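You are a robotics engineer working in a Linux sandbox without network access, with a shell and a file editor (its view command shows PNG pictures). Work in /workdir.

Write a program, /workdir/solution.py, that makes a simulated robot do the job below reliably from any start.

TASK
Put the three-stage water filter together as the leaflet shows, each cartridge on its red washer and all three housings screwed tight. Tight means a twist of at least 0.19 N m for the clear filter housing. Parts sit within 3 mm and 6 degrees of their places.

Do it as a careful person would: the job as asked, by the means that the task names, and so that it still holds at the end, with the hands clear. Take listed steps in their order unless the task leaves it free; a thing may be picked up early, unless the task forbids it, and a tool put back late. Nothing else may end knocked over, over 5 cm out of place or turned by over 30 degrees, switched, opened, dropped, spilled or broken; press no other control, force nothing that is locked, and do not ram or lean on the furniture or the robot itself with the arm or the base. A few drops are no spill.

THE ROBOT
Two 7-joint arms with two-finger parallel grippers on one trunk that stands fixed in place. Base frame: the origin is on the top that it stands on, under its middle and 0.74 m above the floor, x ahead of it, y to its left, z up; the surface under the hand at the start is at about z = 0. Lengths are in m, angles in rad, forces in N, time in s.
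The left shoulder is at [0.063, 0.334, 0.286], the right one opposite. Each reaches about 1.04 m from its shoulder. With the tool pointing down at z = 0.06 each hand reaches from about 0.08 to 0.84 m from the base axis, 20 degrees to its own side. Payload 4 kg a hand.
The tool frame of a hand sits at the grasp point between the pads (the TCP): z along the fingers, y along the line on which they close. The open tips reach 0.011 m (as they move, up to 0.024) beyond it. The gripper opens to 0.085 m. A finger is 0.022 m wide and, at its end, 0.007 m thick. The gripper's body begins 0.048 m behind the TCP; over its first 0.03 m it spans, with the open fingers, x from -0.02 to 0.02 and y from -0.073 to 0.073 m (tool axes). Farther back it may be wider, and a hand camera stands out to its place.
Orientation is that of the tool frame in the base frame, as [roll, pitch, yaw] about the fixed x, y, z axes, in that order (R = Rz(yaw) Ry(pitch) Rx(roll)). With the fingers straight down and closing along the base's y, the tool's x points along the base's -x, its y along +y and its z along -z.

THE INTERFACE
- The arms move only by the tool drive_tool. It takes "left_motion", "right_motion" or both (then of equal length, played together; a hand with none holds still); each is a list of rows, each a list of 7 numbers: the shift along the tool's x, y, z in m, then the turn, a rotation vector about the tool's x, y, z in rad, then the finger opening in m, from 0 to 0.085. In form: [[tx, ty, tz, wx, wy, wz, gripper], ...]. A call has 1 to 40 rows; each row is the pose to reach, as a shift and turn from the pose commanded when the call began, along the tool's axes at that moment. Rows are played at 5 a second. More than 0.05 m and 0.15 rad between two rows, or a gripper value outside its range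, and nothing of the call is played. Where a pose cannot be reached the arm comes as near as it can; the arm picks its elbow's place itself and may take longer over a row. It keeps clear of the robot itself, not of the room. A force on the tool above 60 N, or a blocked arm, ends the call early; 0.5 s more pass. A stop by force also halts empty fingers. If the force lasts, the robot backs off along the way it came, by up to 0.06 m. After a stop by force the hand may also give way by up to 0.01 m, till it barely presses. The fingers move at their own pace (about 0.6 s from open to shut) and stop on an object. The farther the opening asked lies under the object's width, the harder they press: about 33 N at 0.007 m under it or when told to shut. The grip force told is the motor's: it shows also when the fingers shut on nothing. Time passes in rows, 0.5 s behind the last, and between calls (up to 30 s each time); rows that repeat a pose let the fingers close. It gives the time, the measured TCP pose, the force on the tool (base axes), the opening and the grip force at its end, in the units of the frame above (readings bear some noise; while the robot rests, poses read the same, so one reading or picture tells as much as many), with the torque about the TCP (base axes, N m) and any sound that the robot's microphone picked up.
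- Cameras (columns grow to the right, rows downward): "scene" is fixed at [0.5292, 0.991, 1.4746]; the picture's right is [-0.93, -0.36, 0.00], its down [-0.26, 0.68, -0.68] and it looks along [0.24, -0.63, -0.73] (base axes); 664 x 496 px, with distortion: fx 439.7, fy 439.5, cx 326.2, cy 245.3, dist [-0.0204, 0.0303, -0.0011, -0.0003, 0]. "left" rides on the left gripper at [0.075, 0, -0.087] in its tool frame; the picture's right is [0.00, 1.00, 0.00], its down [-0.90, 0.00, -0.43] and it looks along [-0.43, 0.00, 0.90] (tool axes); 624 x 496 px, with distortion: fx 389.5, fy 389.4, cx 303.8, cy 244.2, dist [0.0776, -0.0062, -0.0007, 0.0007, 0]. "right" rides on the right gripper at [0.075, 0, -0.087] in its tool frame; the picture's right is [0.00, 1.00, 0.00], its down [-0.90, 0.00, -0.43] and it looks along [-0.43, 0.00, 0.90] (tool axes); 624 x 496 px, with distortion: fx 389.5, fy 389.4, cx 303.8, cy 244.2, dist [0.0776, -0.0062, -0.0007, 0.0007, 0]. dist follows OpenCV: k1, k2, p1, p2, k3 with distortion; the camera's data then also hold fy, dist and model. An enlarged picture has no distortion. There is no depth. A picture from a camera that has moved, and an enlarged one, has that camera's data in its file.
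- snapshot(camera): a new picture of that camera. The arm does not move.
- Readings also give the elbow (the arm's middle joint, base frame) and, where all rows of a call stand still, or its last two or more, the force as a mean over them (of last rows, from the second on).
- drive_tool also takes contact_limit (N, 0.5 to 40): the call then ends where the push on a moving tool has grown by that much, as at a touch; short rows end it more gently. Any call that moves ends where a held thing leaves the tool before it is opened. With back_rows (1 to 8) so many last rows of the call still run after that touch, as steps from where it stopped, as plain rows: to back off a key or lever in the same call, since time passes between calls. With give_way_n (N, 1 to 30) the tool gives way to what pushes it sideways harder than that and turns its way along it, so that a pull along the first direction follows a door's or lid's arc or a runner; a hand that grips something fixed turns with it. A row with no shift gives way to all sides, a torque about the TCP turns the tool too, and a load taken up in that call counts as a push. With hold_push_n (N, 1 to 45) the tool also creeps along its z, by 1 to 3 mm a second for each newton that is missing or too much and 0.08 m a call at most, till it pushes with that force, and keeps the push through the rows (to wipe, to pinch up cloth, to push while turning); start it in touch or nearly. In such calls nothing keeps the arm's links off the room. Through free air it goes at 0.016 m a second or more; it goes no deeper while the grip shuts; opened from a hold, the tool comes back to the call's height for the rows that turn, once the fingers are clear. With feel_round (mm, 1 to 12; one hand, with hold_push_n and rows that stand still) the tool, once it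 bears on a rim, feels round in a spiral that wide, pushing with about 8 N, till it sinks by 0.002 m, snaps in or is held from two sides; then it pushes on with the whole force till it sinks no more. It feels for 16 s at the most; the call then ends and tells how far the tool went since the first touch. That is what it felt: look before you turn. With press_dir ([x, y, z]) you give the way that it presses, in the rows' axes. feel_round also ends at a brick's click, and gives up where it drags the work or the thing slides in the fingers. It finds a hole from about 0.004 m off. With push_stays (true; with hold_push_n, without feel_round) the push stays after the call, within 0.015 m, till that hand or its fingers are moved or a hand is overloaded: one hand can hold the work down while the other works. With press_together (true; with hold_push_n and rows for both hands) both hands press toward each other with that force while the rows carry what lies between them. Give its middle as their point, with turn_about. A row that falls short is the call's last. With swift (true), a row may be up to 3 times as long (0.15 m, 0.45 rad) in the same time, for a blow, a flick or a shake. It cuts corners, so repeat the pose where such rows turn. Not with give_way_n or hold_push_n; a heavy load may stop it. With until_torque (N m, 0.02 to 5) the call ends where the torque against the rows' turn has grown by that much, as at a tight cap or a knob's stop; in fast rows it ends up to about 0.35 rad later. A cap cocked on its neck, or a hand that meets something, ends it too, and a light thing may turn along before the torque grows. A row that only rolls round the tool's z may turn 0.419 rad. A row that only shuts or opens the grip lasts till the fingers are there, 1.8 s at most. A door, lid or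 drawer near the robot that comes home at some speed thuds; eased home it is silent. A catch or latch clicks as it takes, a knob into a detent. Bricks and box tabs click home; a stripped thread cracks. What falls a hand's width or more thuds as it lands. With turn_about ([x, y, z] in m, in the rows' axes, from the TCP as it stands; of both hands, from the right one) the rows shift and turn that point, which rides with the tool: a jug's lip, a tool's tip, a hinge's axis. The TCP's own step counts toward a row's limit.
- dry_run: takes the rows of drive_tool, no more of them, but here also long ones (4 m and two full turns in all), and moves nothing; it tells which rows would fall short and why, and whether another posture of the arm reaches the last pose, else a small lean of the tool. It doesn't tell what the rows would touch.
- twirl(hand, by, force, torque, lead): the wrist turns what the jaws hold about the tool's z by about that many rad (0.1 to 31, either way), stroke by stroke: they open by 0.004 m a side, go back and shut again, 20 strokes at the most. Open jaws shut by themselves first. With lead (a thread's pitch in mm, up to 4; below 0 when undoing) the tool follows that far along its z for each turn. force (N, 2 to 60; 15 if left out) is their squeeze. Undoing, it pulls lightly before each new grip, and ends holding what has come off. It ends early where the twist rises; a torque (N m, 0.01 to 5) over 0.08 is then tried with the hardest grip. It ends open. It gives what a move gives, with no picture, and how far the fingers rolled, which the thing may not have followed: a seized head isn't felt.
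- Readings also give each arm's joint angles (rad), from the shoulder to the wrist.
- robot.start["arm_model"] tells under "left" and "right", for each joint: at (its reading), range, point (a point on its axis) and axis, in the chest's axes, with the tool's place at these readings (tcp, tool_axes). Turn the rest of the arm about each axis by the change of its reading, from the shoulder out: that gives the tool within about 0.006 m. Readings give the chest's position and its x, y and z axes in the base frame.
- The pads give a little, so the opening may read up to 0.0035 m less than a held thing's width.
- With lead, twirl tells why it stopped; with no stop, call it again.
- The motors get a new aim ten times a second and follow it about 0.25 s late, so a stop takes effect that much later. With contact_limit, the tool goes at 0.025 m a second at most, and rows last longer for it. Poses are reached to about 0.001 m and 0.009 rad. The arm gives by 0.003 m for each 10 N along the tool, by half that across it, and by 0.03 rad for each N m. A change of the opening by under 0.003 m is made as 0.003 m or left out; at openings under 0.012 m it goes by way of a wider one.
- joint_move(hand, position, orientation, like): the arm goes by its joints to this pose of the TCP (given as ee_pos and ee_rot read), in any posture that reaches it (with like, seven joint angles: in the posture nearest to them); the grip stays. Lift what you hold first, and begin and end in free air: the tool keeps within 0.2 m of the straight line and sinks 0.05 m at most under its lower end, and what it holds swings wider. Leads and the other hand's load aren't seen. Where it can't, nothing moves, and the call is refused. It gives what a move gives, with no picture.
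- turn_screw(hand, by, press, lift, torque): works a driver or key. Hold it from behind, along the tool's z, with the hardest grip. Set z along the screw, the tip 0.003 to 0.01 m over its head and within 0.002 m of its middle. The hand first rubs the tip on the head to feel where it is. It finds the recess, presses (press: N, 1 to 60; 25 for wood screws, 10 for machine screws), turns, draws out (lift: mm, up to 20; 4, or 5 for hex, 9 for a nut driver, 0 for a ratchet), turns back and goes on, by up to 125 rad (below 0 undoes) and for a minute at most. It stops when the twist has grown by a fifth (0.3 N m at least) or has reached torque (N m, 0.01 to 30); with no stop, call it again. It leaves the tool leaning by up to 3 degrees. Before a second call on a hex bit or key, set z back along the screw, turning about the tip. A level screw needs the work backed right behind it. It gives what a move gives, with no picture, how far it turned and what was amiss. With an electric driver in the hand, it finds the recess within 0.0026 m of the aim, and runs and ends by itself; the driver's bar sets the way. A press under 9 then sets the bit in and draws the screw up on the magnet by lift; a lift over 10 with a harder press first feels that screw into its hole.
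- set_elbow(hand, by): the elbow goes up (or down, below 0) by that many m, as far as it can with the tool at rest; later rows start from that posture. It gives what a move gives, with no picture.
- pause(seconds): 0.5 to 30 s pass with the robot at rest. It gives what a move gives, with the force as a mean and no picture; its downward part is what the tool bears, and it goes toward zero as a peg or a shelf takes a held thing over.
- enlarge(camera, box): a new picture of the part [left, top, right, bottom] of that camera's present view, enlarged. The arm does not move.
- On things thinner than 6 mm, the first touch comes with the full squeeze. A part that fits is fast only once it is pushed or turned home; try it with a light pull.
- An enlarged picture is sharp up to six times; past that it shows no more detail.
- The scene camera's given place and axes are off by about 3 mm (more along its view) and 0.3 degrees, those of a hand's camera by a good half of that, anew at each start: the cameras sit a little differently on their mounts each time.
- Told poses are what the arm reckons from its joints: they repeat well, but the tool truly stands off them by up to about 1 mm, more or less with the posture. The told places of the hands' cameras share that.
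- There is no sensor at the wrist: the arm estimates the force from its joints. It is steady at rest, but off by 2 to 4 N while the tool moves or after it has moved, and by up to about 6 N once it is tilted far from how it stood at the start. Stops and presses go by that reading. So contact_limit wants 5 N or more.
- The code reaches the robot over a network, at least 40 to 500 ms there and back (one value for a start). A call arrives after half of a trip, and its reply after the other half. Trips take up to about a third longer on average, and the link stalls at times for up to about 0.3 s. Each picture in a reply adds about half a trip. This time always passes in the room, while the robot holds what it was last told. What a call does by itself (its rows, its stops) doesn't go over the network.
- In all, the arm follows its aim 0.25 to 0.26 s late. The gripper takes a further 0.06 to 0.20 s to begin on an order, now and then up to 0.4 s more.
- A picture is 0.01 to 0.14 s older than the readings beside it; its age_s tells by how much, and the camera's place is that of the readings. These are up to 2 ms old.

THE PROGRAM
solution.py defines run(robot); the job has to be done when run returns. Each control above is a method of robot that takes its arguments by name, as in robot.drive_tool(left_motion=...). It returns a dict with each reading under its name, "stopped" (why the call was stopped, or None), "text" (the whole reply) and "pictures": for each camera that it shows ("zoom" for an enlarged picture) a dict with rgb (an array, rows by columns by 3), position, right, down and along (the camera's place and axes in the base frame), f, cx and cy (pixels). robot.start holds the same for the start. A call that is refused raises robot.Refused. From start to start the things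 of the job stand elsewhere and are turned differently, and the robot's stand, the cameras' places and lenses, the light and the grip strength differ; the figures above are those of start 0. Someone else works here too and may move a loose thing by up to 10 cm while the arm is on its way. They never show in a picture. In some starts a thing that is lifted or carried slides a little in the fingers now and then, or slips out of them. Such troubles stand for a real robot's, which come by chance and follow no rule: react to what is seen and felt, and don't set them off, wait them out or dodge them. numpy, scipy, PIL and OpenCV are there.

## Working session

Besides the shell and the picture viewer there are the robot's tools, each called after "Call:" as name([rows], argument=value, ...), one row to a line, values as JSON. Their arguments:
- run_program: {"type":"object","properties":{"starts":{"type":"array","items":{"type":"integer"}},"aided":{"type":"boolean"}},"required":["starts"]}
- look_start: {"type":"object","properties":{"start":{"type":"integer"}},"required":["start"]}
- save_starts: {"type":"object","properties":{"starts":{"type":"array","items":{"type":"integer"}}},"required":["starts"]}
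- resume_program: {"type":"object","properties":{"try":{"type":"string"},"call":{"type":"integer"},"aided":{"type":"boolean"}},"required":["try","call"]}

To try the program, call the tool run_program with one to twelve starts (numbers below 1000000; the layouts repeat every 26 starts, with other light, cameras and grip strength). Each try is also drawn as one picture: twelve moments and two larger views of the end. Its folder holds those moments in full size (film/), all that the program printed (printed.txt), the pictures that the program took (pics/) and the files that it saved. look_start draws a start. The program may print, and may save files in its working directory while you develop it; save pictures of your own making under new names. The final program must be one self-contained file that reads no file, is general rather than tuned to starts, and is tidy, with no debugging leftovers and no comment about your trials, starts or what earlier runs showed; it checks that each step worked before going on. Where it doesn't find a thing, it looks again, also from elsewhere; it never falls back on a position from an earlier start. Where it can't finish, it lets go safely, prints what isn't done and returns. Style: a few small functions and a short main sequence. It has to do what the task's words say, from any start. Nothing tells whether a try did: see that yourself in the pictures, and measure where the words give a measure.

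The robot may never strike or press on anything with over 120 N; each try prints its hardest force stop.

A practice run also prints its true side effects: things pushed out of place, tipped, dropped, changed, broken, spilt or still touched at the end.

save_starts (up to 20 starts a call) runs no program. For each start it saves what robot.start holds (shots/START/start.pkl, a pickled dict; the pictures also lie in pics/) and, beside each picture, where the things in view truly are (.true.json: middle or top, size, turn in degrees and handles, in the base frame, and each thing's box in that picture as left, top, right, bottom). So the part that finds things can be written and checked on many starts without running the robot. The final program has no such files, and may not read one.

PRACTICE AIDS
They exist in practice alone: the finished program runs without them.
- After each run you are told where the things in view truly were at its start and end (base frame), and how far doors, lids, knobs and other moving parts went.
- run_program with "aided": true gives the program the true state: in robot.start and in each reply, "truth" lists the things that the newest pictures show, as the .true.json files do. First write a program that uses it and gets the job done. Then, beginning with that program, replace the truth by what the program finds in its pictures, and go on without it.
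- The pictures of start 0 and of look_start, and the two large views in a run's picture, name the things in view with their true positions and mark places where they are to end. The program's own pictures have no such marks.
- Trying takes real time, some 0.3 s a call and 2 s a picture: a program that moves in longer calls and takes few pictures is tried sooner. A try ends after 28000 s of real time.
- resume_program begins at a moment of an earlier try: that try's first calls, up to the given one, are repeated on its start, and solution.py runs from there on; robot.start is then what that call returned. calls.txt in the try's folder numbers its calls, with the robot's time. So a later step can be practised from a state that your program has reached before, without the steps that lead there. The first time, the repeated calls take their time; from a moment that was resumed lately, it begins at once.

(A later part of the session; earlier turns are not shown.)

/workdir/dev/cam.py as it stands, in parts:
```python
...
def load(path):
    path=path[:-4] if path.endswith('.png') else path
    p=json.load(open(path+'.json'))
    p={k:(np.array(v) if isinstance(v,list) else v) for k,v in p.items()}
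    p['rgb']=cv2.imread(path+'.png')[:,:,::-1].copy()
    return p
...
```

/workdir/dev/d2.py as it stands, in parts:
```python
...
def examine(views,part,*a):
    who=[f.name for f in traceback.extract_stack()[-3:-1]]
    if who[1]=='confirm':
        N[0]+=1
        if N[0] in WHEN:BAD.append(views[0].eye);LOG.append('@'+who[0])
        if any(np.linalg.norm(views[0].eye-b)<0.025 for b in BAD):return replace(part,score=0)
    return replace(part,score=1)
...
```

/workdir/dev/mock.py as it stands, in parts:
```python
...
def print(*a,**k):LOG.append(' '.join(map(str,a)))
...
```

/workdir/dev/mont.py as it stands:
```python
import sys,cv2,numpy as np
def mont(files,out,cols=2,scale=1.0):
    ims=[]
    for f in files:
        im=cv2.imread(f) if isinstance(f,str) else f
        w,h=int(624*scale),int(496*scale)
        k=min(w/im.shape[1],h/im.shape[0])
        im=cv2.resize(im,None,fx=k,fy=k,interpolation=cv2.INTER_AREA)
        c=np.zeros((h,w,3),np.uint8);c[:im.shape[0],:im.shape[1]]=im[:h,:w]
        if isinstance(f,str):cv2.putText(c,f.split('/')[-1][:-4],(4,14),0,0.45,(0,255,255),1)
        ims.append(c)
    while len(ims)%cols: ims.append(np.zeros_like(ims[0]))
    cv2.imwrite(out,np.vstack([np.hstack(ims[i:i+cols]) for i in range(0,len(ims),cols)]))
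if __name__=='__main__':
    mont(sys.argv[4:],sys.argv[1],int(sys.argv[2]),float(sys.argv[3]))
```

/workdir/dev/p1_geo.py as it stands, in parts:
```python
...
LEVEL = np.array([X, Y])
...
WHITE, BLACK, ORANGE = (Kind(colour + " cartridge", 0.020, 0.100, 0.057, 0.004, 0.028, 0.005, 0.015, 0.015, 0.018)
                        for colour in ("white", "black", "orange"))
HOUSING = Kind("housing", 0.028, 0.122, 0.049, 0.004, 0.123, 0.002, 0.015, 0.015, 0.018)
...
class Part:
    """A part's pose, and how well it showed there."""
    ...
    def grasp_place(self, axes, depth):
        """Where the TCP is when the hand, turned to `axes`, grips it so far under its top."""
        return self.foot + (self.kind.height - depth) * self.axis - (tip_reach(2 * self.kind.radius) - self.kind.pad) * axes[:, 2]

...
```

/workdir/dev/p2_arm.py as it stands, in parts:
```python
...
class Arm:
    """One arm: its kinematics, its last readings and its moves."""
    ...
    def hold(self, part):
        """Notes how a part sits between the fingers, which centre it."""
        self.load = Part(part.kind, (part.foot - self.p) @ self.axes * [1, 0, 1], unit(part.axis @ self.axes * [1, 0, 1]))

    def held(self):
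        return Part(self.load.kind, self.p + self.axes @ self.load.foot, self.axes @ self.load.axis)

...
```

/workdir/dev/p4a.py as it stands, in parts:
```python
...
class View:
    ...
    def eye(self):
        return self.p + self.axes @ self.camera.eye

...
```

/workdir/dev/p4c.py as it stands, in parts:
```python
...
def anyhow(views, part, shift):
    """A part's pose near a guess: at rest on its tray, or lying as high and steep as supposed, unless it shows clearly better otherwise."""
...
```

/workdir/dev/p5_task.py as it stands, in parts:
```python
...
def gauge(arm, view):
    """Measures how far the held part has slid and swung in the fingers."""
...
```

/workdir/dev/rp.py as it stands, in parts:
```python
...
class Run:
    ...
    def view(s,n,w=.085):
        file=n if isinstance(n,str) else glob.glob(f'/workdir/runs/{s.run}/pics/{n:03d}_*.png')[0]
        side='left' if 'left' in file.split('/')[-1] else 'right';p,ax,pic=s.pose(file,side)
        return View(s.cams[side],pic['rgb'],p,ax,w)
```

Call:
run_program(starts=[180,181,182,183,184,185,186,187,188,189,190,201], aided=false)

```text
start 180: the program ran to its end; ended at 690 s after 423 calls; force stops 0; side effects: none; picture: runs/041_start180/film.png
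truly, at the start (base frame, m): water filter base middle [0.193, -0.173, 0.106], turned -91.0 degrees; red sealing washer middle [0.132, 0.185, 0.016], turned -90.0 degrees; red sealing washer middle [0.132, 0.115, 0.016], turned -90.0 degrees; red sealing washer middle [0.132, 0.045, 0.016], turned -90.0 degrees; white sediment cartridge middle [0.225, 0.115, 0.054], turned -90.0 degrees; black carbon cartridge middle [0.225, 0.045, 0.054], turned -90.0 degrees; orange resin cartridge middle [0.225, 0.185, 0.054], turned -90.0 degrees; clear filter housing middle [0.196, -0.446, 0.065], turned -102.0 degrees; clear filter housing middle [0.272, -0.526, 0.065], turned -102.0 degrees; clear filter housing middle [0.171, -0.568, 0.065], turned -102.0 degrees; water filter leaflet middle [0.487, -0.195, 0.133], turned -88.0 degrees; housing tray middle [0.228, -0.516, 0.007], turned -102.0 degrees
truly, at the end (base frame, m): water filter base middle [0.192, -0.172, 0.106], turned -91.0 degrees; red sealing washer middle [0.191, -0.232, 0.055], turned 75.0 degrees; red sealing washer middle [0.193, -0.147, 0.055], turned 157.0 degrees; red sealing washer middle [0.194, -0.062, 0.055], turned -154.0 degrees; white sediment cartridge middle [0.194, -0.062, 0.107], turned -90.0 degrees; black carbon cartridge middle [0.192, -0.148, 0.107], turned -66.0 degrees; orange resin cartridge middle [0.192, -0.233, 0.107], turned 31.0 degrees; clear filter housing middle [0.191, -0.232, 0.101], turned 4.0 degrees; clear filter housing middle [0.193, -0.147, 0.101], turned -2.0 degrees; clear filter housing middle [0.194, -0.062, 0.101], turned 18.0 degrees; cartridge tray middle [0.18, 0.115, 0.01], turned -90.0 degrees; water filter leaflet middle [0.487, -0.195, 0.133], turned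 -88.0 degrees
The filter is assembled.

start 181: the program ran to its end; ended at 749 s after 427 calls; force stops 0; side effects: none; picture: runs/041_start181/film.png
truly, at the start (base frame, m): water filter base middle [0.2, -0.192, 0.106], turned -91.0 degrees; red sealing washer middle [0.192, 0.052, 0.016], turned -90.0 degrees; white sediment cartridge middle [0.285, 0.121, 0.054], turned -90.0 degrees; black carbon cartridge middle [0.285, 0.051, 0.054], turned -90.0 degrees; orange resin cartridge middle [0.286, 0.191, 0.054], turned -90.0 degrees; clear filter housing middle [0.178, -0.459, 0.065], turned -92.0 degrees; clear filter housing middle [0.266, -0.524, 0.065], turned -92.0 degrees; clear filter housing middle [0.173, -0.583, 0.065], turned -92.0 degrees; housing tray middle [0.221, -0.523, 0.007], turned -92.0 degrees; rack crank middle [0.3, 0.39, 0.492], turned to 0.0 degrees (shut 0.0, open 1080.0); cartridge tray middle [0.24, 0.122, 0.01], turned -90.0 degrees
truly, at the end (base frame, m): water filter base middle [0.202, -0.192, 0.106], turned -91.0 degrees; red sealing washer middle [0.2, -0.251, 0.055], turned 71.0 degrees; red sealing washer middle [0.202, -0.167, 0.055], turned -167.0 degrees; red sealing washer middle [0.204, -0.082, 0.055], turned -90.0 degrees; white sediment cartridge middle [0.204, -0.082, 0.107], turned -91.0 degrees; black carbon cartridge middle [0.202, -0.167, 0.107], turned -91.0 degrees; orange resin cartridge middle [0.201, -0.252, 0.107], turned 15.0 degrees; clear filter housing middle [0.201, -0.252, 0.101], turned -5.0 degrees; clear filter housing middle [0.202, -0.167, 0.101], turned -3.0 degrees; clear filter housing middle [0.204, -0.082, 0.101], turned 25.0 degrees; water filter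 leaflet middle [0.484, -0.303, 0.133], turned -92.0 degrees; cartridge tray middle [0.24, 0.122, 0.01], turned -90.0 degrees
truly, parts that move: rack crank turns from 0 (shut) to 1080 (open) degrees: 0 at the start, 0 to 0 on the way, 0 at the end
The filter is assembled.

start 182: the program ran to its end; ended at 712 s after 396 calls; force stops 0; side effects: none; picture: runs/041_start182/film.png
truly, at the start (base frame, m): water filter base middle [0.348, -0.102, 0.106], turned 143.0 degrees; red sealing washer middle [0.671, -0.3, 0.016], turned 136.0 degrees; red sealing washer middle [0.62, -0.251, 0.016], turned 136.0 degrees; red sealing washer middle [0.569, -0.203, 0.016], turned 136.0 degrees; white sediment cartridge middle [0.556, -0.319, 0.054], turned 136.0 degrees; black carbon cartridge middle [0.505, -0.27, 0.054], turned 136.0 degrees; orange resin cartridge middle [0.606, -0.367, 0.054], turned 136.0 degrees; clear filter housing middle [0.202, 0.131, 0.065], turned 133.0 degrees; clear filter housing middle [0.094, 0.115, 0.065], turned 133.0 degrees; clear filter housing middle [0.118, 0.221, 0.065], turned 133.0 degrees; rack crank middle [0.7, -0.558, 0.492], turned to 0.0 degrees (shut 0.0, open 1080.0); water filter leaflet middle [0.303, -0.329, 0.133], turned 133.0 degrees; cartridge tray middle [0.587, -0.286, 0.01], turned 136.0 degrees
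truly, at the end (base frame, m): water filter base middle [0.349, -0.103, 0.106], turned 143.0 degrees; red sealing washer middle [0.302, -0.066, 0.055], turned 178.0 degrees; red sealing washer middle [0.369, -0.118, 0.055], turned 111.0 degrees; red sealing washer middle [0.437, -0.169, 0.055], turned 106.0 degrees; white sediment cartridge middle [0.436, -0.17, 0.107], turned 74.0 degrees; black carbon cartridge middle [0.368, -0.119, 0.107], turned 162.0 degrees; orange resin cartridge middle [0.3, -0.067, 0.107], turned -134.0 degrees; clear filter housing middle [0.301, -0.066, 0.101], turned 102.0 degrees; clear filter housing middle [0.369, -0.118, 0.101], turned 70.0 degrees; clear filter housing middle [0.436, -0.17, 0.101], turned 137.0 degrees; water filter leaflet middle [0.303, -0.329, 0.133], turned 133.0 degrees; cartridge tray middle [0.587, -0.286, 0.01], turned 136.0 degrees
truly, parts that move: rack crank turns from 0 (shut) to 1080 (open) degrees: 0 at the start, 0 to 0 on the way, 0 at the end
The filter is assembled.

start 183: the program ran to its end; ended at 793 s after 447 calls; force stops 0; side effects: none; picture: runs/041_start183/film.png
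truly, at the start (base frame, m): water filter base middle [0.23, -0.198, 0.106], turned -93.0 degrees; red sealing washer middle [0.132, 0.115, 0.016], turned -90.0 degrees; red sealing washer middle [0.132, 0.045, 0.016], turned -90.0 degrees; white sediment cartridge middle [0.225, 0.115, 0.054], turned -90.0 degrees; black carbon cartridge middle [0.225, 0.045, 0.054], turned -90.0 degrees; orange resin cartridge middle [0.225, 0.185, 0.054], turned -90.0 degrees; clear filter housing middle [0.172, -0.463, 0.065], turned -82.0 degrees; clear filter housing middle [0.27, -0.512, 0.065], turned -82.0 degrees; clear filter housing middle [0.19, -0.586, 0.065], turned -82.0 degrees; housing tray middle [0.226, -0.518, 0.007], turned -82.0 degrees; water filter leaflet middle [0.491, -0.27, 0.133], turned -94.0 degrees; rack crank middle [0.3, 0.39, 0.492], turned to 0.0 degrees (shut 0.0, open 1080.0)
truly, at the end (base frame, m): water filter base middle [0.229, -0.198, 0.106], turned -92.0 degrees; red sealing washer middle [0.227, -0.258, 0.055], turned -39.0 degrees; red sealing washer middle [0.23, -0.172, 0.055], turned -45.0 degrees; red sealing washer middle [0.234, -0.089, 0.055], turned -66.0 degrees; white sediment cartridge middle [0.233, -0.088, 0.107], turned -104.0 degrees; black carbon cartridge middle [0.231, -0.173, 0.107], turned -126.0 degrees; orange resin cartridge middle [0.227, -0.258, 0.107], turned 31.0 degrees; clear filter housing middle [0.227, -0.258, 0.101], turned 31.0 degrees; clear filter housing middle [0.23, -0.173, 0.101], turned -21.0 degrees; clear filter housing middle [0.233, -0.088, 0.101], turned 38.0 degrees; rack crank middle [0.3, 0.39, 0.492], turned to 0.0 degrees (shut 0.0, open 1080.0); cartridge tray middle [0.18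, 0.115, 0.01], turned -90.0 degrees; water filter leaflet middle [0.491, -0.27, 0.133], turned -94.0 degrees
truly, parts that move: rack crank turns from 0 (shut) to 1080 (open) degrees: 0 at the start, 0 to 0 on the way, 0 at the end
Trying again: the left hand was stopped (stopped in row 4 (left hand): the held thing left the tool; the commanded pose is now the measured one).
The filter is assembled.

start 184: the program ran to its end; ended at 715 s after 412 calls; force stops 0; side effects: none; picture: runs/041_start184/film.png
truly, at the start (base frame, m): water filter base middle [0.241, -0.188, 0.106], turned 71.0 degrees; red sealing washer middle [0.164, 0.117, 0.016], turned -93.0 degrees; red sealing washer middle [0.161, 0.047, 0.016], turned -93.0 degrees; white sediment cartridge middle [0.257, 0.113, 0.054], turned -93.0 degrees; black carbon cartridge middle [0.254, 0.043, 0.054], turned -93.0 degrees; orange resin cartridge middle [0.26, 0.183, 0.054], turned -93.0 degrees; clear filter housing middle [0.201, -0.453, 0.065], turned -100.0 degrees; clear filter housing middle [0.279, -0.53, 0.065], turned -100.0 degrees; clear filter housing middle [0.179, -0.575, 0.065], turned -100.0 degrees; water filter leaflet middle [0.483, -0.156, 0.133], turned -96.0 degrees; housing tray middle [0.234, -0.522, 0.007], turned -100.0 degrees; cartridge tray middle [0.212, 0.115, 0.01], turned -93.0 degrees
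truly, at the end (base frame, m): water filter base middle [0.24, -0.188, 0.106], turned 71.0 degrees; red sealing washer middle [0.232, -0.212, 0.055], turned 177.0 degrees; red sealing washer middle [0.205, -0.293, 0.055], turned 118.0 degrees; white sediment cartridge middle [0.205, -0.292, 0.107], turned 46.0 degrees; black carbon cartridge middle [0.233, -0.212, 0.107], turned 148.0 degrees; orange resin cartridge middle [0.259, -0.132, 0.107], turned -48.0 degrees; clear filter housing middle [0.26, -0.131, 0.101], turned -9.0 degrees; clear filter housing middle [0.232, -0.212, 0.101], turned -40.0 degrees; clear filter housing middle [0.205, -0.292, 0.101], turned -11.0 degrees; water filter leaflet middle [0.483, -0.156, 0.133], turned -96.0 degrees; housing tray middle [0.234, -0.522, 0.007], turned -100.0 degrees
The filter is assembled.

start 185: the program ran to its end; ended at 856 s after 489 calls; force stops 0; side effects: none; picture: runs/041_start185/film.png
truly, at the start (base frame, m): water filter base middle [0.213, -0.192, 0.106], turned -91.0 degrees; red sealing washer middle [0.175, 0.176, 0.016], turned -90.0 degrees; white sediment cartridge middle [0.268, 0.106, 0.054], turned -90.0 degrees; black carbon cartridge middle [0.268, 0.036, 0.054], turned -90.0 degrees; orange resin cartridge middle [0.268, 0.176, 0.054], turned -90.0 degrees; clear filter housing middle [0.163, -0.45, 0.065], turned -87.0 degrees; clear filter housing middle [0.256, -0.507, 0.065], turned -87.0 degrees; clear filter housing middle [0.169, -0.574, 0.065], turned -87.0 degrees; water filter leaflet middle [0.472, -0.229, 0.133], turned -96.0 degrees; housing tray middle [0.211, -0.509, 0.007], turned -87.0 degrees; cartridge tray middle [0.223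, 0.106, 0.01], turned -90.0 degrees
truly, at the end (base frame, m): water filter base middle [0.213, -0.191, 0.106], turned -91.0 degrees; red sealing washer middle [0.213, -0.251, 0.055], turned 74.0 degrees; red sealing washer middle [0.213, -0.166, 0.055], turned -165.0 degrees; red sealing washer middle [0.215, -0.081, 0.055], turned -175.0 degrees; white sediment cartridge middle [0.215, -0.081, 0.107], turned -89.0 degrees; black carbon cartridge middle [0.213, -0.167, 0.107], turned -105.0 degrees; orange resin cartridge middle [0.213, -0.251, 0.107], turned 30.0 degrees; clear filter housing middle [0.213, -0.251, 0.101], turned 35.0 degrees; clear filter housing middle [0.214, -0.166, 0.101], turned 3.0 degrees; clear filter housing middle [0.214, -0.081, 0.101], turned 34.0 degrees; rack crank middle [0.3, 0.39, 0.492], turned to 0.0 degrees (shut 0.0, open 1080.0); cartridge tray middle [0.223, 0.106, 0.01], turned -90.0 degrees; water filter leaflet middle [0.472, -0.229, 0.133], turned -96.0 degrees
truly, parts that move: rack crank turns from 0 (shut) to 1080 (open) degrees: 0 at the start, 0 to 0 on the way, 0 at the end
Trying again: the left hand was stopped (stopped in row 4 (left hand): the held thing left the tool; the commanded pose is now the measured one).
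Trying again: the right hand was stopped (stopped in row 4 (right hand): the held thing left the tool; the commanded pose is now the measured one).
The filter is assembled.

start 186: the program ran to its end; ended at 737 s after 404 calls; force stops 0; side effects: none; picture: runs/041_start186/film.png
truly, at the start (base frame, m): water filter base middle [0.209, -0.193, 0.106], turned -85.0 degrees; red sealing washer middle [0.134, 0.118, 0.016], turned -89.0 degrees; white sediment cartridge middle [0.227, 0.12, 0.054], turned -89.0 degrees; black carbon cartridge middle [0.229, 0.05, 0.054], turned -89.0 degrees; orange resin cartridge middle [0.226, 0.19, 0.054], turned -89.0 degrees; clear filter housing middle [0.196, -0.422, 0.065], turned -92.0 degrees; clear filter housing middle [0.283, -0.487, 0.065], turned -92.0 degrees; clear filter housing middle [0.191, -0.546, 0.065], turned -92.0 degrees; water filter leaflet middle [0.509, -0.15, 0.133], turned -89.0 degrees; housing tray middle [0.238, -0.486, 0.007], turned -92.0 degrees
truly, at the end (base frame, m): water filter base middle [0.21, -0.192, 0.106], turned -85.0 degrees; red sealing washer middle [0.215, -0.252, 0.055], turned 90.0 degrees; red sealing washer middle [0.207, -0.168, 0.055], turned -135.0 degrees; red sealing washer middle [0.2, -0.083, 0.055], turned 166.0 degrees; white sediment cartridge middle [0.2, -0.082, 0.107], turned -89.0 degrees; black carbon cartridge middle [0.207, -0.167, 0.107], turned 4.0 degrees; orange resin cartridge middle [0.216, -0.253, 0.107], turned 32.0 degrees; clear filter housing middle [0.215, -0.252, 0.101], turned 4.0 degrees; clear filter housing middle [0.208, -0.168, 0.101], turned -3.0 degrees; clear filter housing middle [0.2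, -0.083, 0.101], turned 31.0 degrees; cartridge tray middle [0.182, 0.119, 0.01], turned -89.0 degrees; water filter leaflet middle [0.509, -0.15, 0.133], turned -89.0 degrees; housing tray middle [0.238, -0.486, 0.007], turned -92.0 degrees
The filter is assembled.

start 187: the program ran to its end; ended at 737 s after 419 calls; force stops 0; side effects: none; picture: runs/041_start187/film.png
truly, at the start (base frame, m): water filter base middle [0.231, 0.22, 0.106], turned 76.0 degrees; red sealing washer middle [0.154, 0.589, 0.016], turned -90.0 degrees; red sealing washer middle [0.154, 0.519, 0.016], turned -90.0 degrees; red sealing washer middle [0.154, 0.449, 0.016], turned -90.0 degrees; white sediment cartridge middle [0.247, 0.519, 0.054], turned -90.0 degrees; black carbon cartridge middle [0.247, 0.449, 0.054], turned -90.0 degrees; orange resin cartridge middle [0.247, 0.589, 0.054], turned -90.0 degrees; clear filter housing middle [0.225, -0.095, 0.065], turned -90.0 degrees; water filter leaflet middle [0.506, 0.249, 0.133], turned -98.0 degrees; housing tray middle [0.18, -0.095, 0.007], turned -90.0 degrees; cartridge tray middle [0.202, 0.519, 0.01], turned -90.0 degrees
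truly, at the end (base frame, m): water filter base middle [0.231, 0.219, 0.106], turned 76.0 degrees; red sealing washer middle [0.224, 0.196, 0.055], turned 131.0 degrees; red sealing washer middle [0.204, 0.112, 0.055], turned 136.0 degrees; white sediment cartridge middle [0.203, 0.113, 0.107], turned -180.0 degrees; black carbon cartridge middle [0.224, 0.195, 0.107], turned -179.0 degrees; orange resin cartridge middle [0.245, 0.277, 0.107], turned -135.0 degrees; clear filter housing middle [0.246, 0.278, 0.101], turned 1.0 degrees; clear filter housing middle [0.225, 0.195, 0.101], turned 60.0 degrees; clear filter housing middle [0.204, 0.113, 0.101], turned -15.0 degrees; housing tray middle [0.18, -0.095, 0.007], turned -90.0 degrees; water filter leaflet middle [0.506, 0.249, 0.133], turned -98.0 degrees; cartridge tray middle [0.202, 0.519, 0.01], turned -90.0 degrees
The filter is assembled.

start 188: the program ran to its end; ended at 663 s after 400 calls; force stops 0; side effects: none; picture: runs/041_start188/film.png
truly, at the start (base frame, m): water filter base middle [0.199, -0.177, 0.106], turned -86.0 degrees; red sealing washer middle [0.132, 0.045, 0.016], turned -90.0 degrees; white sediment cartridge middle [0.225, 0.115, 0.054], turned -90.0 degrees; black carbon cartridge middle [0.225, 0.045, 0.054], turned -90.0 degrees; orange resin cartridge middle [0.225, 0.185, 0.054], turned -90.0 degrees; clear filter housing middle [0.199, -0.465, 0.065], turned -89.0 degrees; clear filter housing middle [0.289, -0.526, 0.065], turned -89.0 degrees; clear filter housing middle [0.2, -0.589, 0.065], turned -89.0 degrees; water filter leaflet middle [0.485, -0.138, 0.133], turned -100.0 degrees; housing tray middle [0.244, -0.526, 0.007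], turned -89.0 degrees; rack crank middle [0.3, 0.39, 0.492], turned to 0.0 degrees (shut 0.0, open 1080.0)
truly, at the end (base frame, m): water filter base middle [0.199, -0.176, 0.106], turned -86.0 degrees; red sealing washer middle [0.197, -0.151, 0.055], turned 165.0 degrees; red sealing washer middle [0.19, -0.066, 0.055], turned -163.0 degrees; white sediment cartridge middle [0.19, -0.067, 0.107], turned -107.0 degrees; black carbon cartridge middle [0.197, -0.151, 0.107], turned 15.0 degrees; orange resin cartridge middle [0.204, -0.236, 0.107], turned 35.0 degrees; clear filter housing middle [0.203, -0.236, 0.101], turned 31.0 degrees; clear filter housing middle [0.197, -0.151, 0.101], turned 0.0 degrees; clear filter housing middle [0.19, -0.067, 0.101], turned 28.0 degrees; rack crank middle [0.3, 0.39, 0.492], turned to 0.0 degrees (shut 0.0, open 1080.0); cartridge tray middle [0.18, 0.115, 0.01], turned -90.0 degrees; water filter leaflet middle [0.485, -0.138, 0.133], turned -100.0 degrees
truly, parts that move: rack crank turns from 0 (shut) to 1080 (open) degrees: 0 at the start, 0 to 0 on the way, 0 at the end
The filter is assembled.

start 189: the program ran to its end; ended at 855 s after 482 calls; force stops 0; side effects: none; picture: runs/041_start189/film.png
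truly, at the start (base frame, m): water filter base middle [0.202, 0.197, 0.106], turned -87.0 degrees; red sealing washer middle [0.19, 0.574, 0.016], turned -96.0 degrees; red sealing washer middle [0.183, 0.504, 0.016], turned -96.0 degrees; red sealing washer middle [0.176, 0.434, 0.016], turned -96.0 degrees; white sediment cartridge middle [0.276, 0.495, 0.054], turned -96.0 degrees; black carbon cartridge middle [0.269, 0.425, 0.054], turned -96.0 degrees; orange resin cartridge middle [0.283, 0.564, 0.054], turned -96.0 degrees; clear filter housing middle [0.17, -0.053, 0.065], turned -97.0 degrees; clear filter housing middle [0.252, -0.125, 0.065], turned -97.0 degrees; clear filter housing middle [0.155, -0.176, 0.065], turned -97.0 degrees; water filter leaflet middle [0.524, 0.213, 0.133], turned -94.0 degrees; housing tray middle [0.207, -0.12, 0.007], turned -97.0 degrees; cartridge tray middle [0.231, 0.499, 0.01], turned -96.0 degrees
truly, at the end (base frame, m): water filter base middle [0.2, 0.186, 0.106], turned -88.0 degrees; red sealing washer middle [0.202, 0.126, 0.055], turned 125.0 degrees; red sealing washer middle [0.199, 0.212, 0.055], turned 143.0 degrees; red sealing washer middle [0.196, 0.296, 0.055], turned 158.0 degrees; white sediment cartridge middle [0.196, 0.296, 0.107], turned -157.0 degrees; black carbon cartridge middle [0.199, 0.212, 0.107], turned -158.0 degrees; orange resin cartridge middle [0.202, 0.126, 0.107], turned 125.0 degrees; clear filter housing middle [0.202, 0.126, 0.101], turned -98.0 degrees; clear filter housing middle [0.199, 0.211, 0.101], turned 127.0 degrees; clear filter housing middle [0.196, 0.296, 0.101], turned 143.0 degrees; cartridge tray middle [0.231, 0.499, 0.01], turned -96.0 degrees; water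 filter leaflet middle [0.524, 0.213, 0.133], turned -94.0 degrees
Trying again: the housing does not go into its place.
The filter is assembled.

start 190: the program ran to its end; ended at 645 s after 398 calls; force stops 0; side effects: none; picture: runs/041_start190/film.png
truly, at the start (base frame, m): clear filter housing middle [0.266, -0.532, 0.065], turned -102.0 degrees; water filter leaflet middle [0.491, -0.18, 0.133], turned -97.0 degrees; housing tray middle [0.222, -0.523, 0.007], turned -102.0 degrees; rack crank middle [0.3, 0.39, 0.492], turned to 0.0 degrees (shut 0.0, open 1080.0)
truly, at the end (base frame, m): water filter base middle [0.223, -0.198, 0.106], turned -97.0 degrees; red sealing washer middle [0.216, -0.257, 0.055], turned 74.0 degrees; red sealing washer middle [0.226, -0.172, 0.055], turned 150.0 degrees; red sealing washer middle [0.236, -0.09, 0.055], turned -164.0 degrees; white sediment cartridge middle [0.236, -0.089, 0.107], turned -105.0 degrees; black carbon cartridge middle [0.226, -0.172, 0.107], turned -74.0 degrees; orange resin cartridge middle [0.216, -0.258, 0.107], turned 31.0 degrees; clear filter housing middle [0.216, -0.258, 0.101], turned 4.0 degrees; clear filter housing middle [0.226, -0.173, 0.101], turned -42.0 degrees; clear filter housing middle [0.237, -0.089, 0.101], turned 19.0 degrees; rack crank middle [0.3, 0.39, 0.492], turned to 0.0 degrees (shut 0.0, open 1080.0); water filter leaflet middle [0.491, -0.18, 0.133], turned -97.0 degrees; cartridge tray middle [0.18, 0.115, 0.01], turned -90.0 degrees
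truly, parts that move: rack crank turns from 0 (shut) to 1080 (open) degrees: 0 at the start, 0 to 0 on the way, 0 at the end
The filter is assembled.

start 201: the program ran to its end; ended at 695 s after 402 calls; force stops 0; side effects: none; picture: runs/041_start201/film.png
truly, at the start (base frame, m): water filter base middle [0.212, 0.218, 0.106], turned -92.0 degrees; red sealing washer middle [0.174, 0.586, 0.016], turned -93.0 degrees; red sealing washer middle [0.171, 0.516, 0.016], turned -93.0 degrees; red sealing washer middle [0.167, 0.446, 0.016], turned -93.0 degrees; white sediment cartridge middle [0.264, 0.512, 0.054], turned -93.0 degrees; black carbon cartridge middle [0.26, 0.442, 0.054], turned -93.0 degrees; orange resin cartridge middle [0.267, 0.582, 0.054], turned -93.0 degrees; clear filter housing middle [0.184, -0.06, 0.065], turned -96.0 degrees; clear filter housing middle [0.267, -0.131, 0.065], turned -96.0 degrees; clear filter housing middle [0.17, -0.184, 0.065], turned -96.0 degrees; rack crank middle [0.3, 0.79, 0.492], turned to 0.0 degrees (shut 0.0, open 1080.0); cartridge tray middle [0.219, 0.514, 0.01], turned -93.0 degrees; housing tray middle [0.222, -0.127, 0.007], turned -96.0 degrees; water filter leaflet middle [0.505, 0.32, 0.133], turned -94.0 degrees
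truly, at the end (base frame, m): water filter base middle [0.213, 0.219, 0.106], turned -92.0 degrees; red sealing washer middle [0.211, 0.159, 0.055], turned 131.0 degrees; red sealing washer middle [0.214, 0.244, 0.055], turned 144.0 degrees; red sealing washer middle [0.216, 0.329, 0.055], turned 177.0 degrees; white sediment cartridge middle [0.216, 0.329, 0.107], turned 177.0 degrees; black carbon cartridge middle [0.214, 0.244, 0.107], turned -153.0 degrees; orange resin cartridge middle [0.21, 0.16, 0.107], turned 102.0 degrees; clear filter housing middle [0.211, 0.159, 0.101], turned 24.0 degrees; clear filter housing middle [0.213, 0.244, 0.101], turned 113.0 degrees; clear filter housing middle [0.216, 0.329, 0.101], turned 129.0 degrees; cartridge tray middle [0.219, 0.514, 0.01], turned -93.0 degrees; water filter leaflet middle [0.505, 0.32, 0.133], turned -94.0 degrees
truly, parts that move: rack crank turns from 0 (shut) to 1080 (open) degrees: 0 at the start, 0 to 0 on the way, 0 at the end
The filter is assembled.
```

```bash
cd /workdir; ls runs/041_start189/pics/*.png | sed 's/.*\///; s/.png//' | tr '\n' ' '; echo; awk '{print $1,$2,$4,$5,$6,$7,$8,$9,$10}' runs/041_start189/calls.txt | sed -n 150,420p | grep -v -E "drive_tool *$" | cut -c1-50 | tr '\n' ';'; echo; sed -n 170,176p runs/041_start189/calls.txt | cut -c1-300
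```

```text
000_left 000_right 000_scene 007_right 010_right 013_right 016_right 021_left 024_left 027_left 030_left 035_left 038_left 041_left 044_left 054_left 056_left 065_left 072_left 080_left 082_left 092_left 097_left 102_left 108_left 110_left 120_left 126_left 130_left 132_left 141_left 145_left 150_left 155_left 157_left 166_left 172_left 176_left 179_left 188_left 195_left 203_right 206_right 208_right 218_right 222_right 230_right 241_right 243_right 245_right 248_right 252_left 254_left 256_left 259_left 262_left 264_left 266_left 268_left 272_right 274_right 276_right 278_right 282_right 284_right 293_right 300_right 305_right 376_right 378_right 388_right 394_right 400_right 456_right 458_right 467_right 473_right 480_right 
154 299.1 joint_move      ;155 301.4 joint_move      ;156 303.7 joint_move      ;158 304.9 snapshot      ;164 311.7 snapshot      ;165 317.4 joint_move      ;166 320.3 joint_move      ;167 323.4 joint_move      ;169 326.3 joint_move      ;170 328.3 joint_move      ;171 328.4 snapshot      ;173 332.0 joint_move      ;174 332.1 snapshot      ;176 333.6 snapshot      ;181 342.6 joint_move      ;182 344.6 joint_move      ;183 346.3 joint_move      ;185 347.4 snapshot      ;189 356.2 snapshot      ;192 365.4 joint_move      ;193 367.4 joint_move      ;194 369.2 joint_move      ;195 370.6 joint_move      ;196 370.7 snapshot      ;205 388.1 joint_move      ;206 388.2 snapshot      ;207 393.5 joint_move      ;208 393.6 snapshot      ;209 399.0 joint_move      ;210 399.1 snapshot      ;211 404.5 joint_move      ;212 404.6 snapshot      ;214 408.5 joint_move      ;215 411.4 joint_move      ;216 411.5 snapshot      ;217 416.8 joint_move      ;218 416.9 snapshot      ;219 422.4 joint_move      ;220 422.5 snapshot      ;221 427.8 joint_move      ;222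 427.9 snapshot      ;224 432.3 joint_move      ;225 432.4 snapshot      ;226 437.8 joint_move      ;227 437.9 snapshot      ;228 443.3 joint_move      ;229 443.4 snapshot      ;230 448.8 joint_move      ;231 448.9 snapshot      ;233 451.7 joint_move      ;234 451.8 snapshot      ;235 457.2 joint_move      ;236 457.3 snapshot      ;237 462.7 joint_move      ;238 462.8 snapshot      ;239 468.2 joint_move      ;240 468.3 snapshot      ;242 477.2 joint_move      ;243 477.3 snapshot      ;245 478.7 snapshot      ;250 487.0 joint_move      ;251 489.3 joint_move      ;252 490.6 joint_move      ;254 491.8 snapshot      ;260 503.2 snapshot      ;262 508.7 joint_move      ;263 512.8 joint_move      ;264 517.5 joint_move      ;265 517.6 snapshot      ;331 605.7 joint_move      ;332 608.0 joint_move      ;333 608.1 snapshot      ;335 609.5 snapshot      ;340 619.6 joint_move      ;341 623.0 joint_move      ;342 626.3 joint_move      ;344 627.4 snapshot      ;350 638.7 snapshot      ;351 641.4 joint_move      ;352 644.0 joint_move      ;354 649.0 joint_move      ;355 653.0 joint_move      ;356 653.1 snapshot      ;406 735.2 joint_move      ;407 736.9 joint_move      ;408 738.6 joint_move      ;409 738.7 snapshot      ;411 740.2 snapshot      ;416 749.8 joint_move      ;417 752.8 joint_move      ;418 755.6 joint_move      ;420 756.7 snapshot      ;
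170 328.3 s joint_move
171 328.4 s snapshot
172 331.2 s drive_tool
173 332.0 s joint_move
174 332.1 s snapshot
175 333.5 s drive_tool
176 333.6 s snapshot
```

View /workdir/runs/041_start189/film.png

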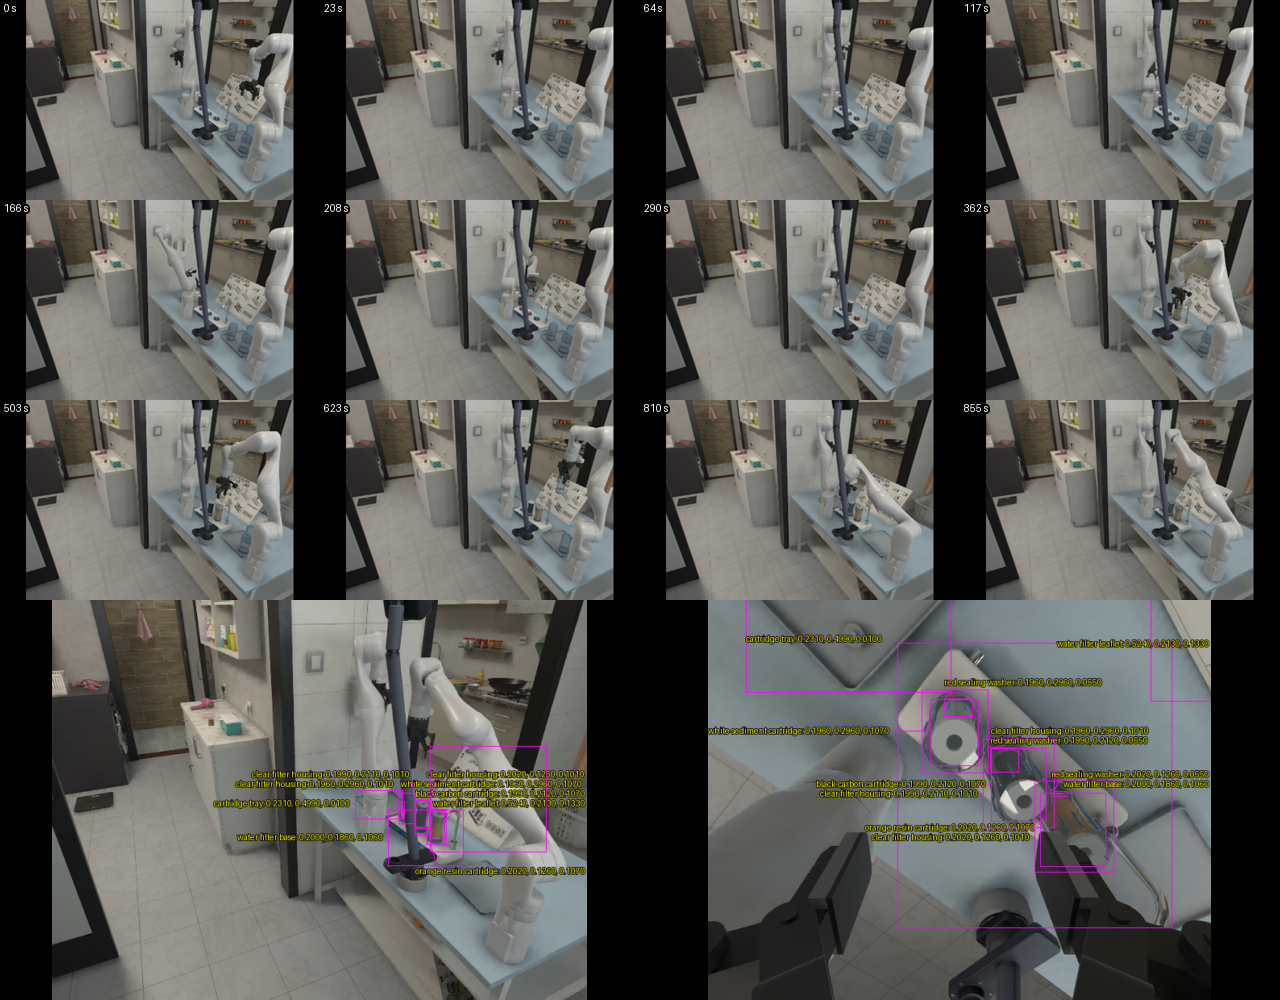

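```bash
cd /workdir && P=runs/041_start189/pics; python dev/mont.py /tmp/m189.png 3 0.8 $P/203_right.png $P/206_right.png $P/208_right.png $P/218_right.png $P/222_right.png $P/230_right.png $P/284_right.png $P/293_right.png $P/300_right.png; sed -n 176,204p runs/041_start189/calls.txt | tr '\n' ';'
```

```text
176 333.6 s snapshot;177 334.5 s drive_tool;178 337.5 s drive_tool;179 338.7 s drive_tool;180 340.3 s drive_tool;181 342.6 s joint_move;182 344.6 s joint_move;183 346.3 s joint_move;184 347.3 s drive_tool;185 347.4 s snapshot;186 348.3 s drive_tool;187 349.1 s drive_tool;188 356.1 s drive_tool;189 356.2 s snapshot;190 362.0 s drive_tool;191 363.8 s drive_tool;192 365.4 s joint_move;193 367.4 s joint_move;194 369.2 s joint_move;195 370.6 s joint_move;196 370.7 s snapshot;197 371.6 s drive_tool;198 372.4 s drive_tool;199 379.6 s drive_tool;200 380.6 s drive_tool;201 381.8 s drive_tool;202 382.6 s drive_tool;203 384.2 s drive_tool;204 385.2 s drive_tool;
```

View /tmp/m189.png

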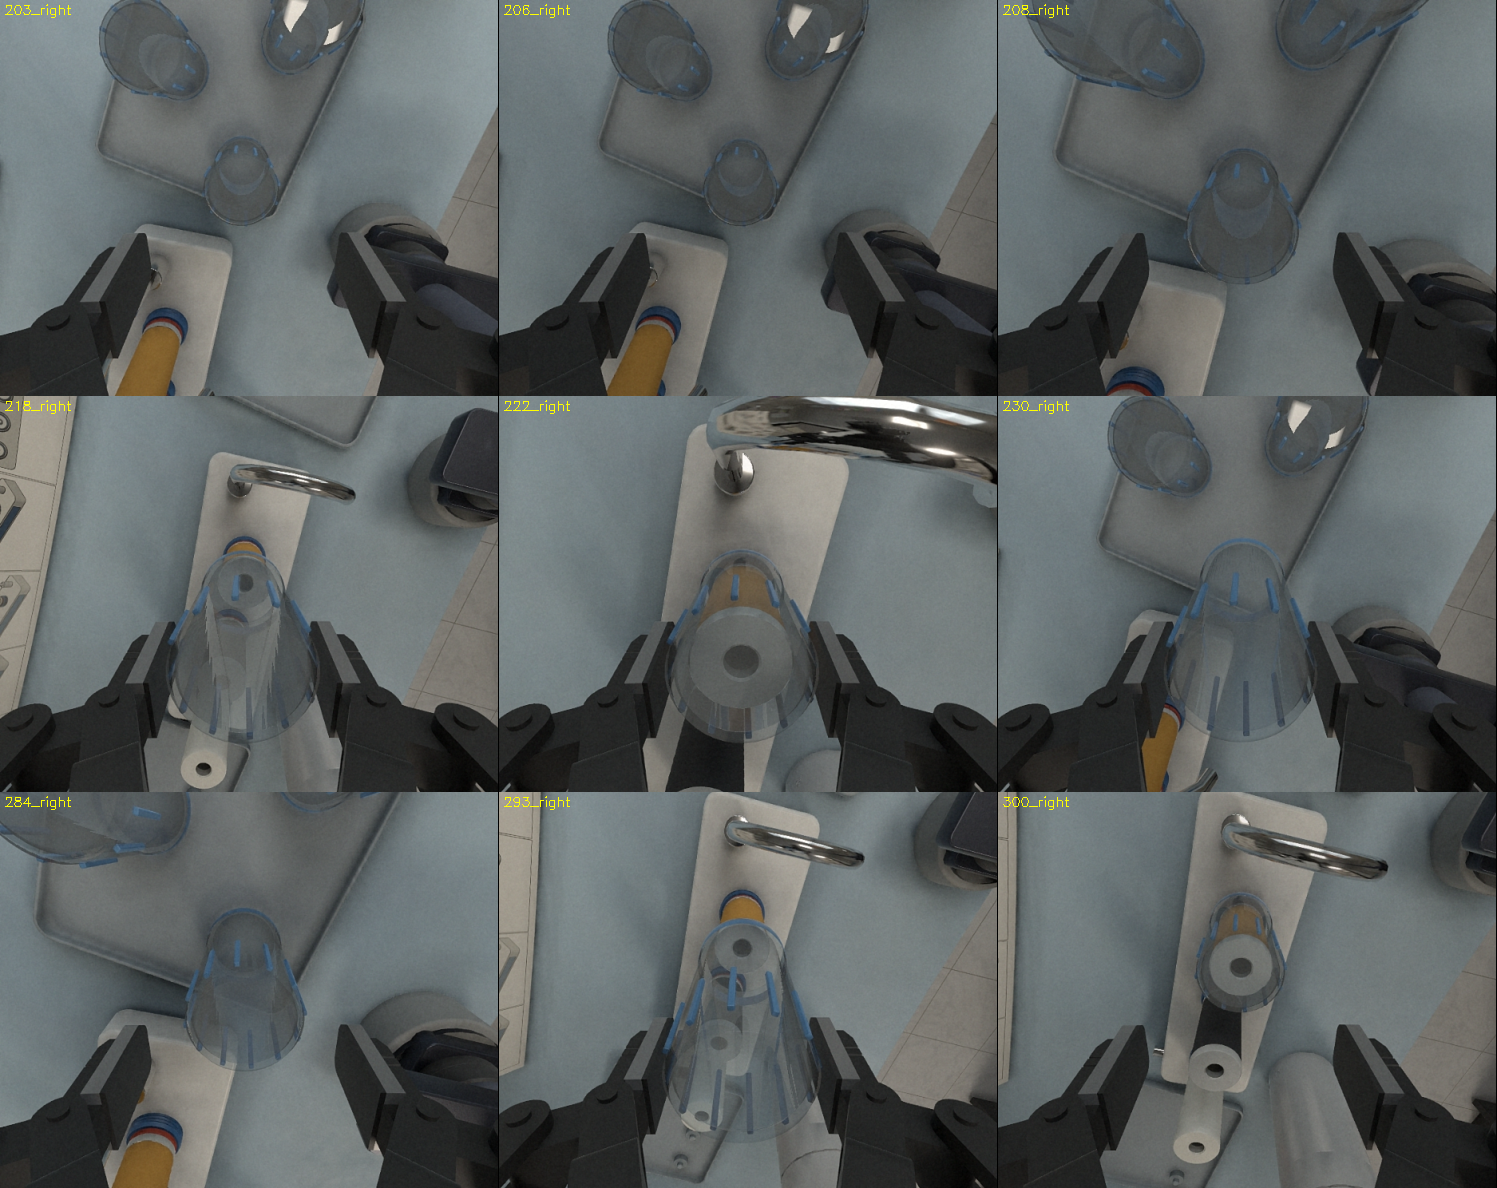

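```bash
cd /workdir/dev && cat > d4.py <<'E'
from rp import *
np.set_printoptions(precision=4,suppress=True)
R=Run('041_start189')
def tilt(v):return np.degrees(np.arccos(-v.axes[2,2]))
for seq in([206,208,218,222,230],[282,284,293,300]):
    vs=[R.view(n,.074) for n in seq[:2]]
    part=Part(HOUSING,np.array([0.17,-0.053,0.004]))
    for i,sh in enumerate((.01,.005)):
        part=anyhow(vs[:i+1],part,sh);print(seq[i],'tray',part.foot,part.axis,round(part.score,2),'tilt',tilt(vs[i]).round(1))
    ax=vs[1].axes;p=part.grasp_place(ax,.015)
    class A:pass
    a=A();a.p,a.axes=p,ax;a.hold=lambda q:Arm.hold(a,q);a.held=lambda:Arm.held(a);a.hold(part);print('  load',a.load.foot,a.load.axis)
    for n in seq[2:]:
        v=R.view(n,.056);a.p,a.axes=v.p,v.axes
        if n!=300:
            gauge(a,v);h=a.held();print(n,'tcp',v.p,'tilt',tilt(v).round(1),'load',a.load.foot,a.load.axis,'held',h.foot,h.axis)
            f=examine([v],h,0.004*np.eye(3),0.05*LEVEL);print('    free',f.foot,f.axis,round(f.score,2))
        if n!=230:
            for g in([0.206,0.137],[0.202,0.126]):
                c=examine([v],Part(ORANGE,np.array([*g,0.057])),0.006*LEVEL);print('    cartridge',c.foot,round(c.score,2))
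E
python d4.py
```

```text
206 tray [ 0.171  -0.0534  0.0067] [-0.011   0.0119  0.9999] 0.52 tilt 10.9
208 tray [ 0.171  -0.0533  0.0072] [-0.0095  0.0104  0.9999] 0.54 tilt 11.1
  load [-0.0192  0.      0.1099] [ 0.1796 -0.     -0.9837]Traceback (most recent call last):
  File "/workdir/dev/d4.py", line 16, in <module>
    gauge(a,v);h=a.held();print(n,'tcp',v.p,'tilt',tilt(v).round(1),'load',a.load.foot,a.load.axis,'held',h.foot,h.axis)
    ^^^^^
NameError: name 'gauge' is not defined. Did you mean: 'range'?
```

```bash
cd /workdir/dev && sed -i 's/^np.set_print.*/np.set_printoptions(precision=4,suppress=True);import rp;exec(src("p5_task"),rp.G);gauge=rp.gauge/' d4.py && python d4.py
```

```text
206 tray [ 0.171  -0.0534  0.0067] [-0.011   0.0119  0.9999] 0.52 tilt 10.9
208 tray [ 0.171  -0.0533  0.0072] [-0.0095  0.0104  0.9999] 0.54 tilt 11.1
  load [-0.0192  0.      0.1099] [ 0.1796 -0.     -0.9837]
218 tcp [0.2056 0.139  0.2828] tilt 10.1 load [-0.0192  0.      0.1107] [ 0.176  -0.     -0.9844] held [0.206  0.1385 0.1704] [-0.002  -0.0008  1.    ]
    free [0.206  0.1386 0.1697] [-0.0089 -0.0008  1.    ] 0.65
    cartridge [0.2049 0.1373 0.057 ] 0.43
    cartridge [0.2049 0.1372 0.057 ] 0.43
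222 tcp [0.2048 0.138  0.1639] tilt 10.2 load [-0.0173 -0.      0.1068] [ 0.1742  0.     -0.9847] held [0.2054 0.1362 0.0558] [-0.002   0.0023  1.    ]
    free [0.2053 0.1362 0.0551] [0.0028 0.0045 1.    ] 0.6
    cartridge [0.2054 0.1375 0.057 ] 0.57
    cartridge [0.2054 0.1375 0.057 ] 0.57
230 tcp [ 0.1686 -0.0505  0.2387] tilt 11.0 load [-0.0105  0.      0.1114] [ 0.0919  0.     -0.9958] held [ 0.1724 -0.0609  0.1274] [-0.0348  0.0944  0.9949]
    free [ 0.1714 -0.0614  0.1275] [-0.0177  0.0994  0.9949] 0.76
282 tray [ 0.1693 -0.0521  0.004 ] [0. 0. 1.] 0.61 tilt 0.1
284 tray [ 0.1692 -0.0521  0.004 ] [0. 0. 1.] 0.7 tilt 0.1
  load [-0.0003 -0.      0.1116] [ 0.0023  0.     -1.    ]
293 tcp [0.2012 0.1275 0.2835] tilt 0.4 load [ 0.0008 -0.      0.1115] [-0.0163 -0.     -0.9999] held [0.2019 0.1273 0.172 ] [-0.0087  0.0105  0.9999]
    free [0.2016 0.1275 0.1707] [-0.0008  0.0128  0.9999] 0.74
    cartridge [0.2024 0.1258 0.057 ] 0.61
    cartridge [0.2024 0.1257 0.057 ] 0.61
    cartridge [0.2024 0.1259 0.057 ] 0.77
    cartridge [0.2023 0.1259 0.057 ] 0.77
```

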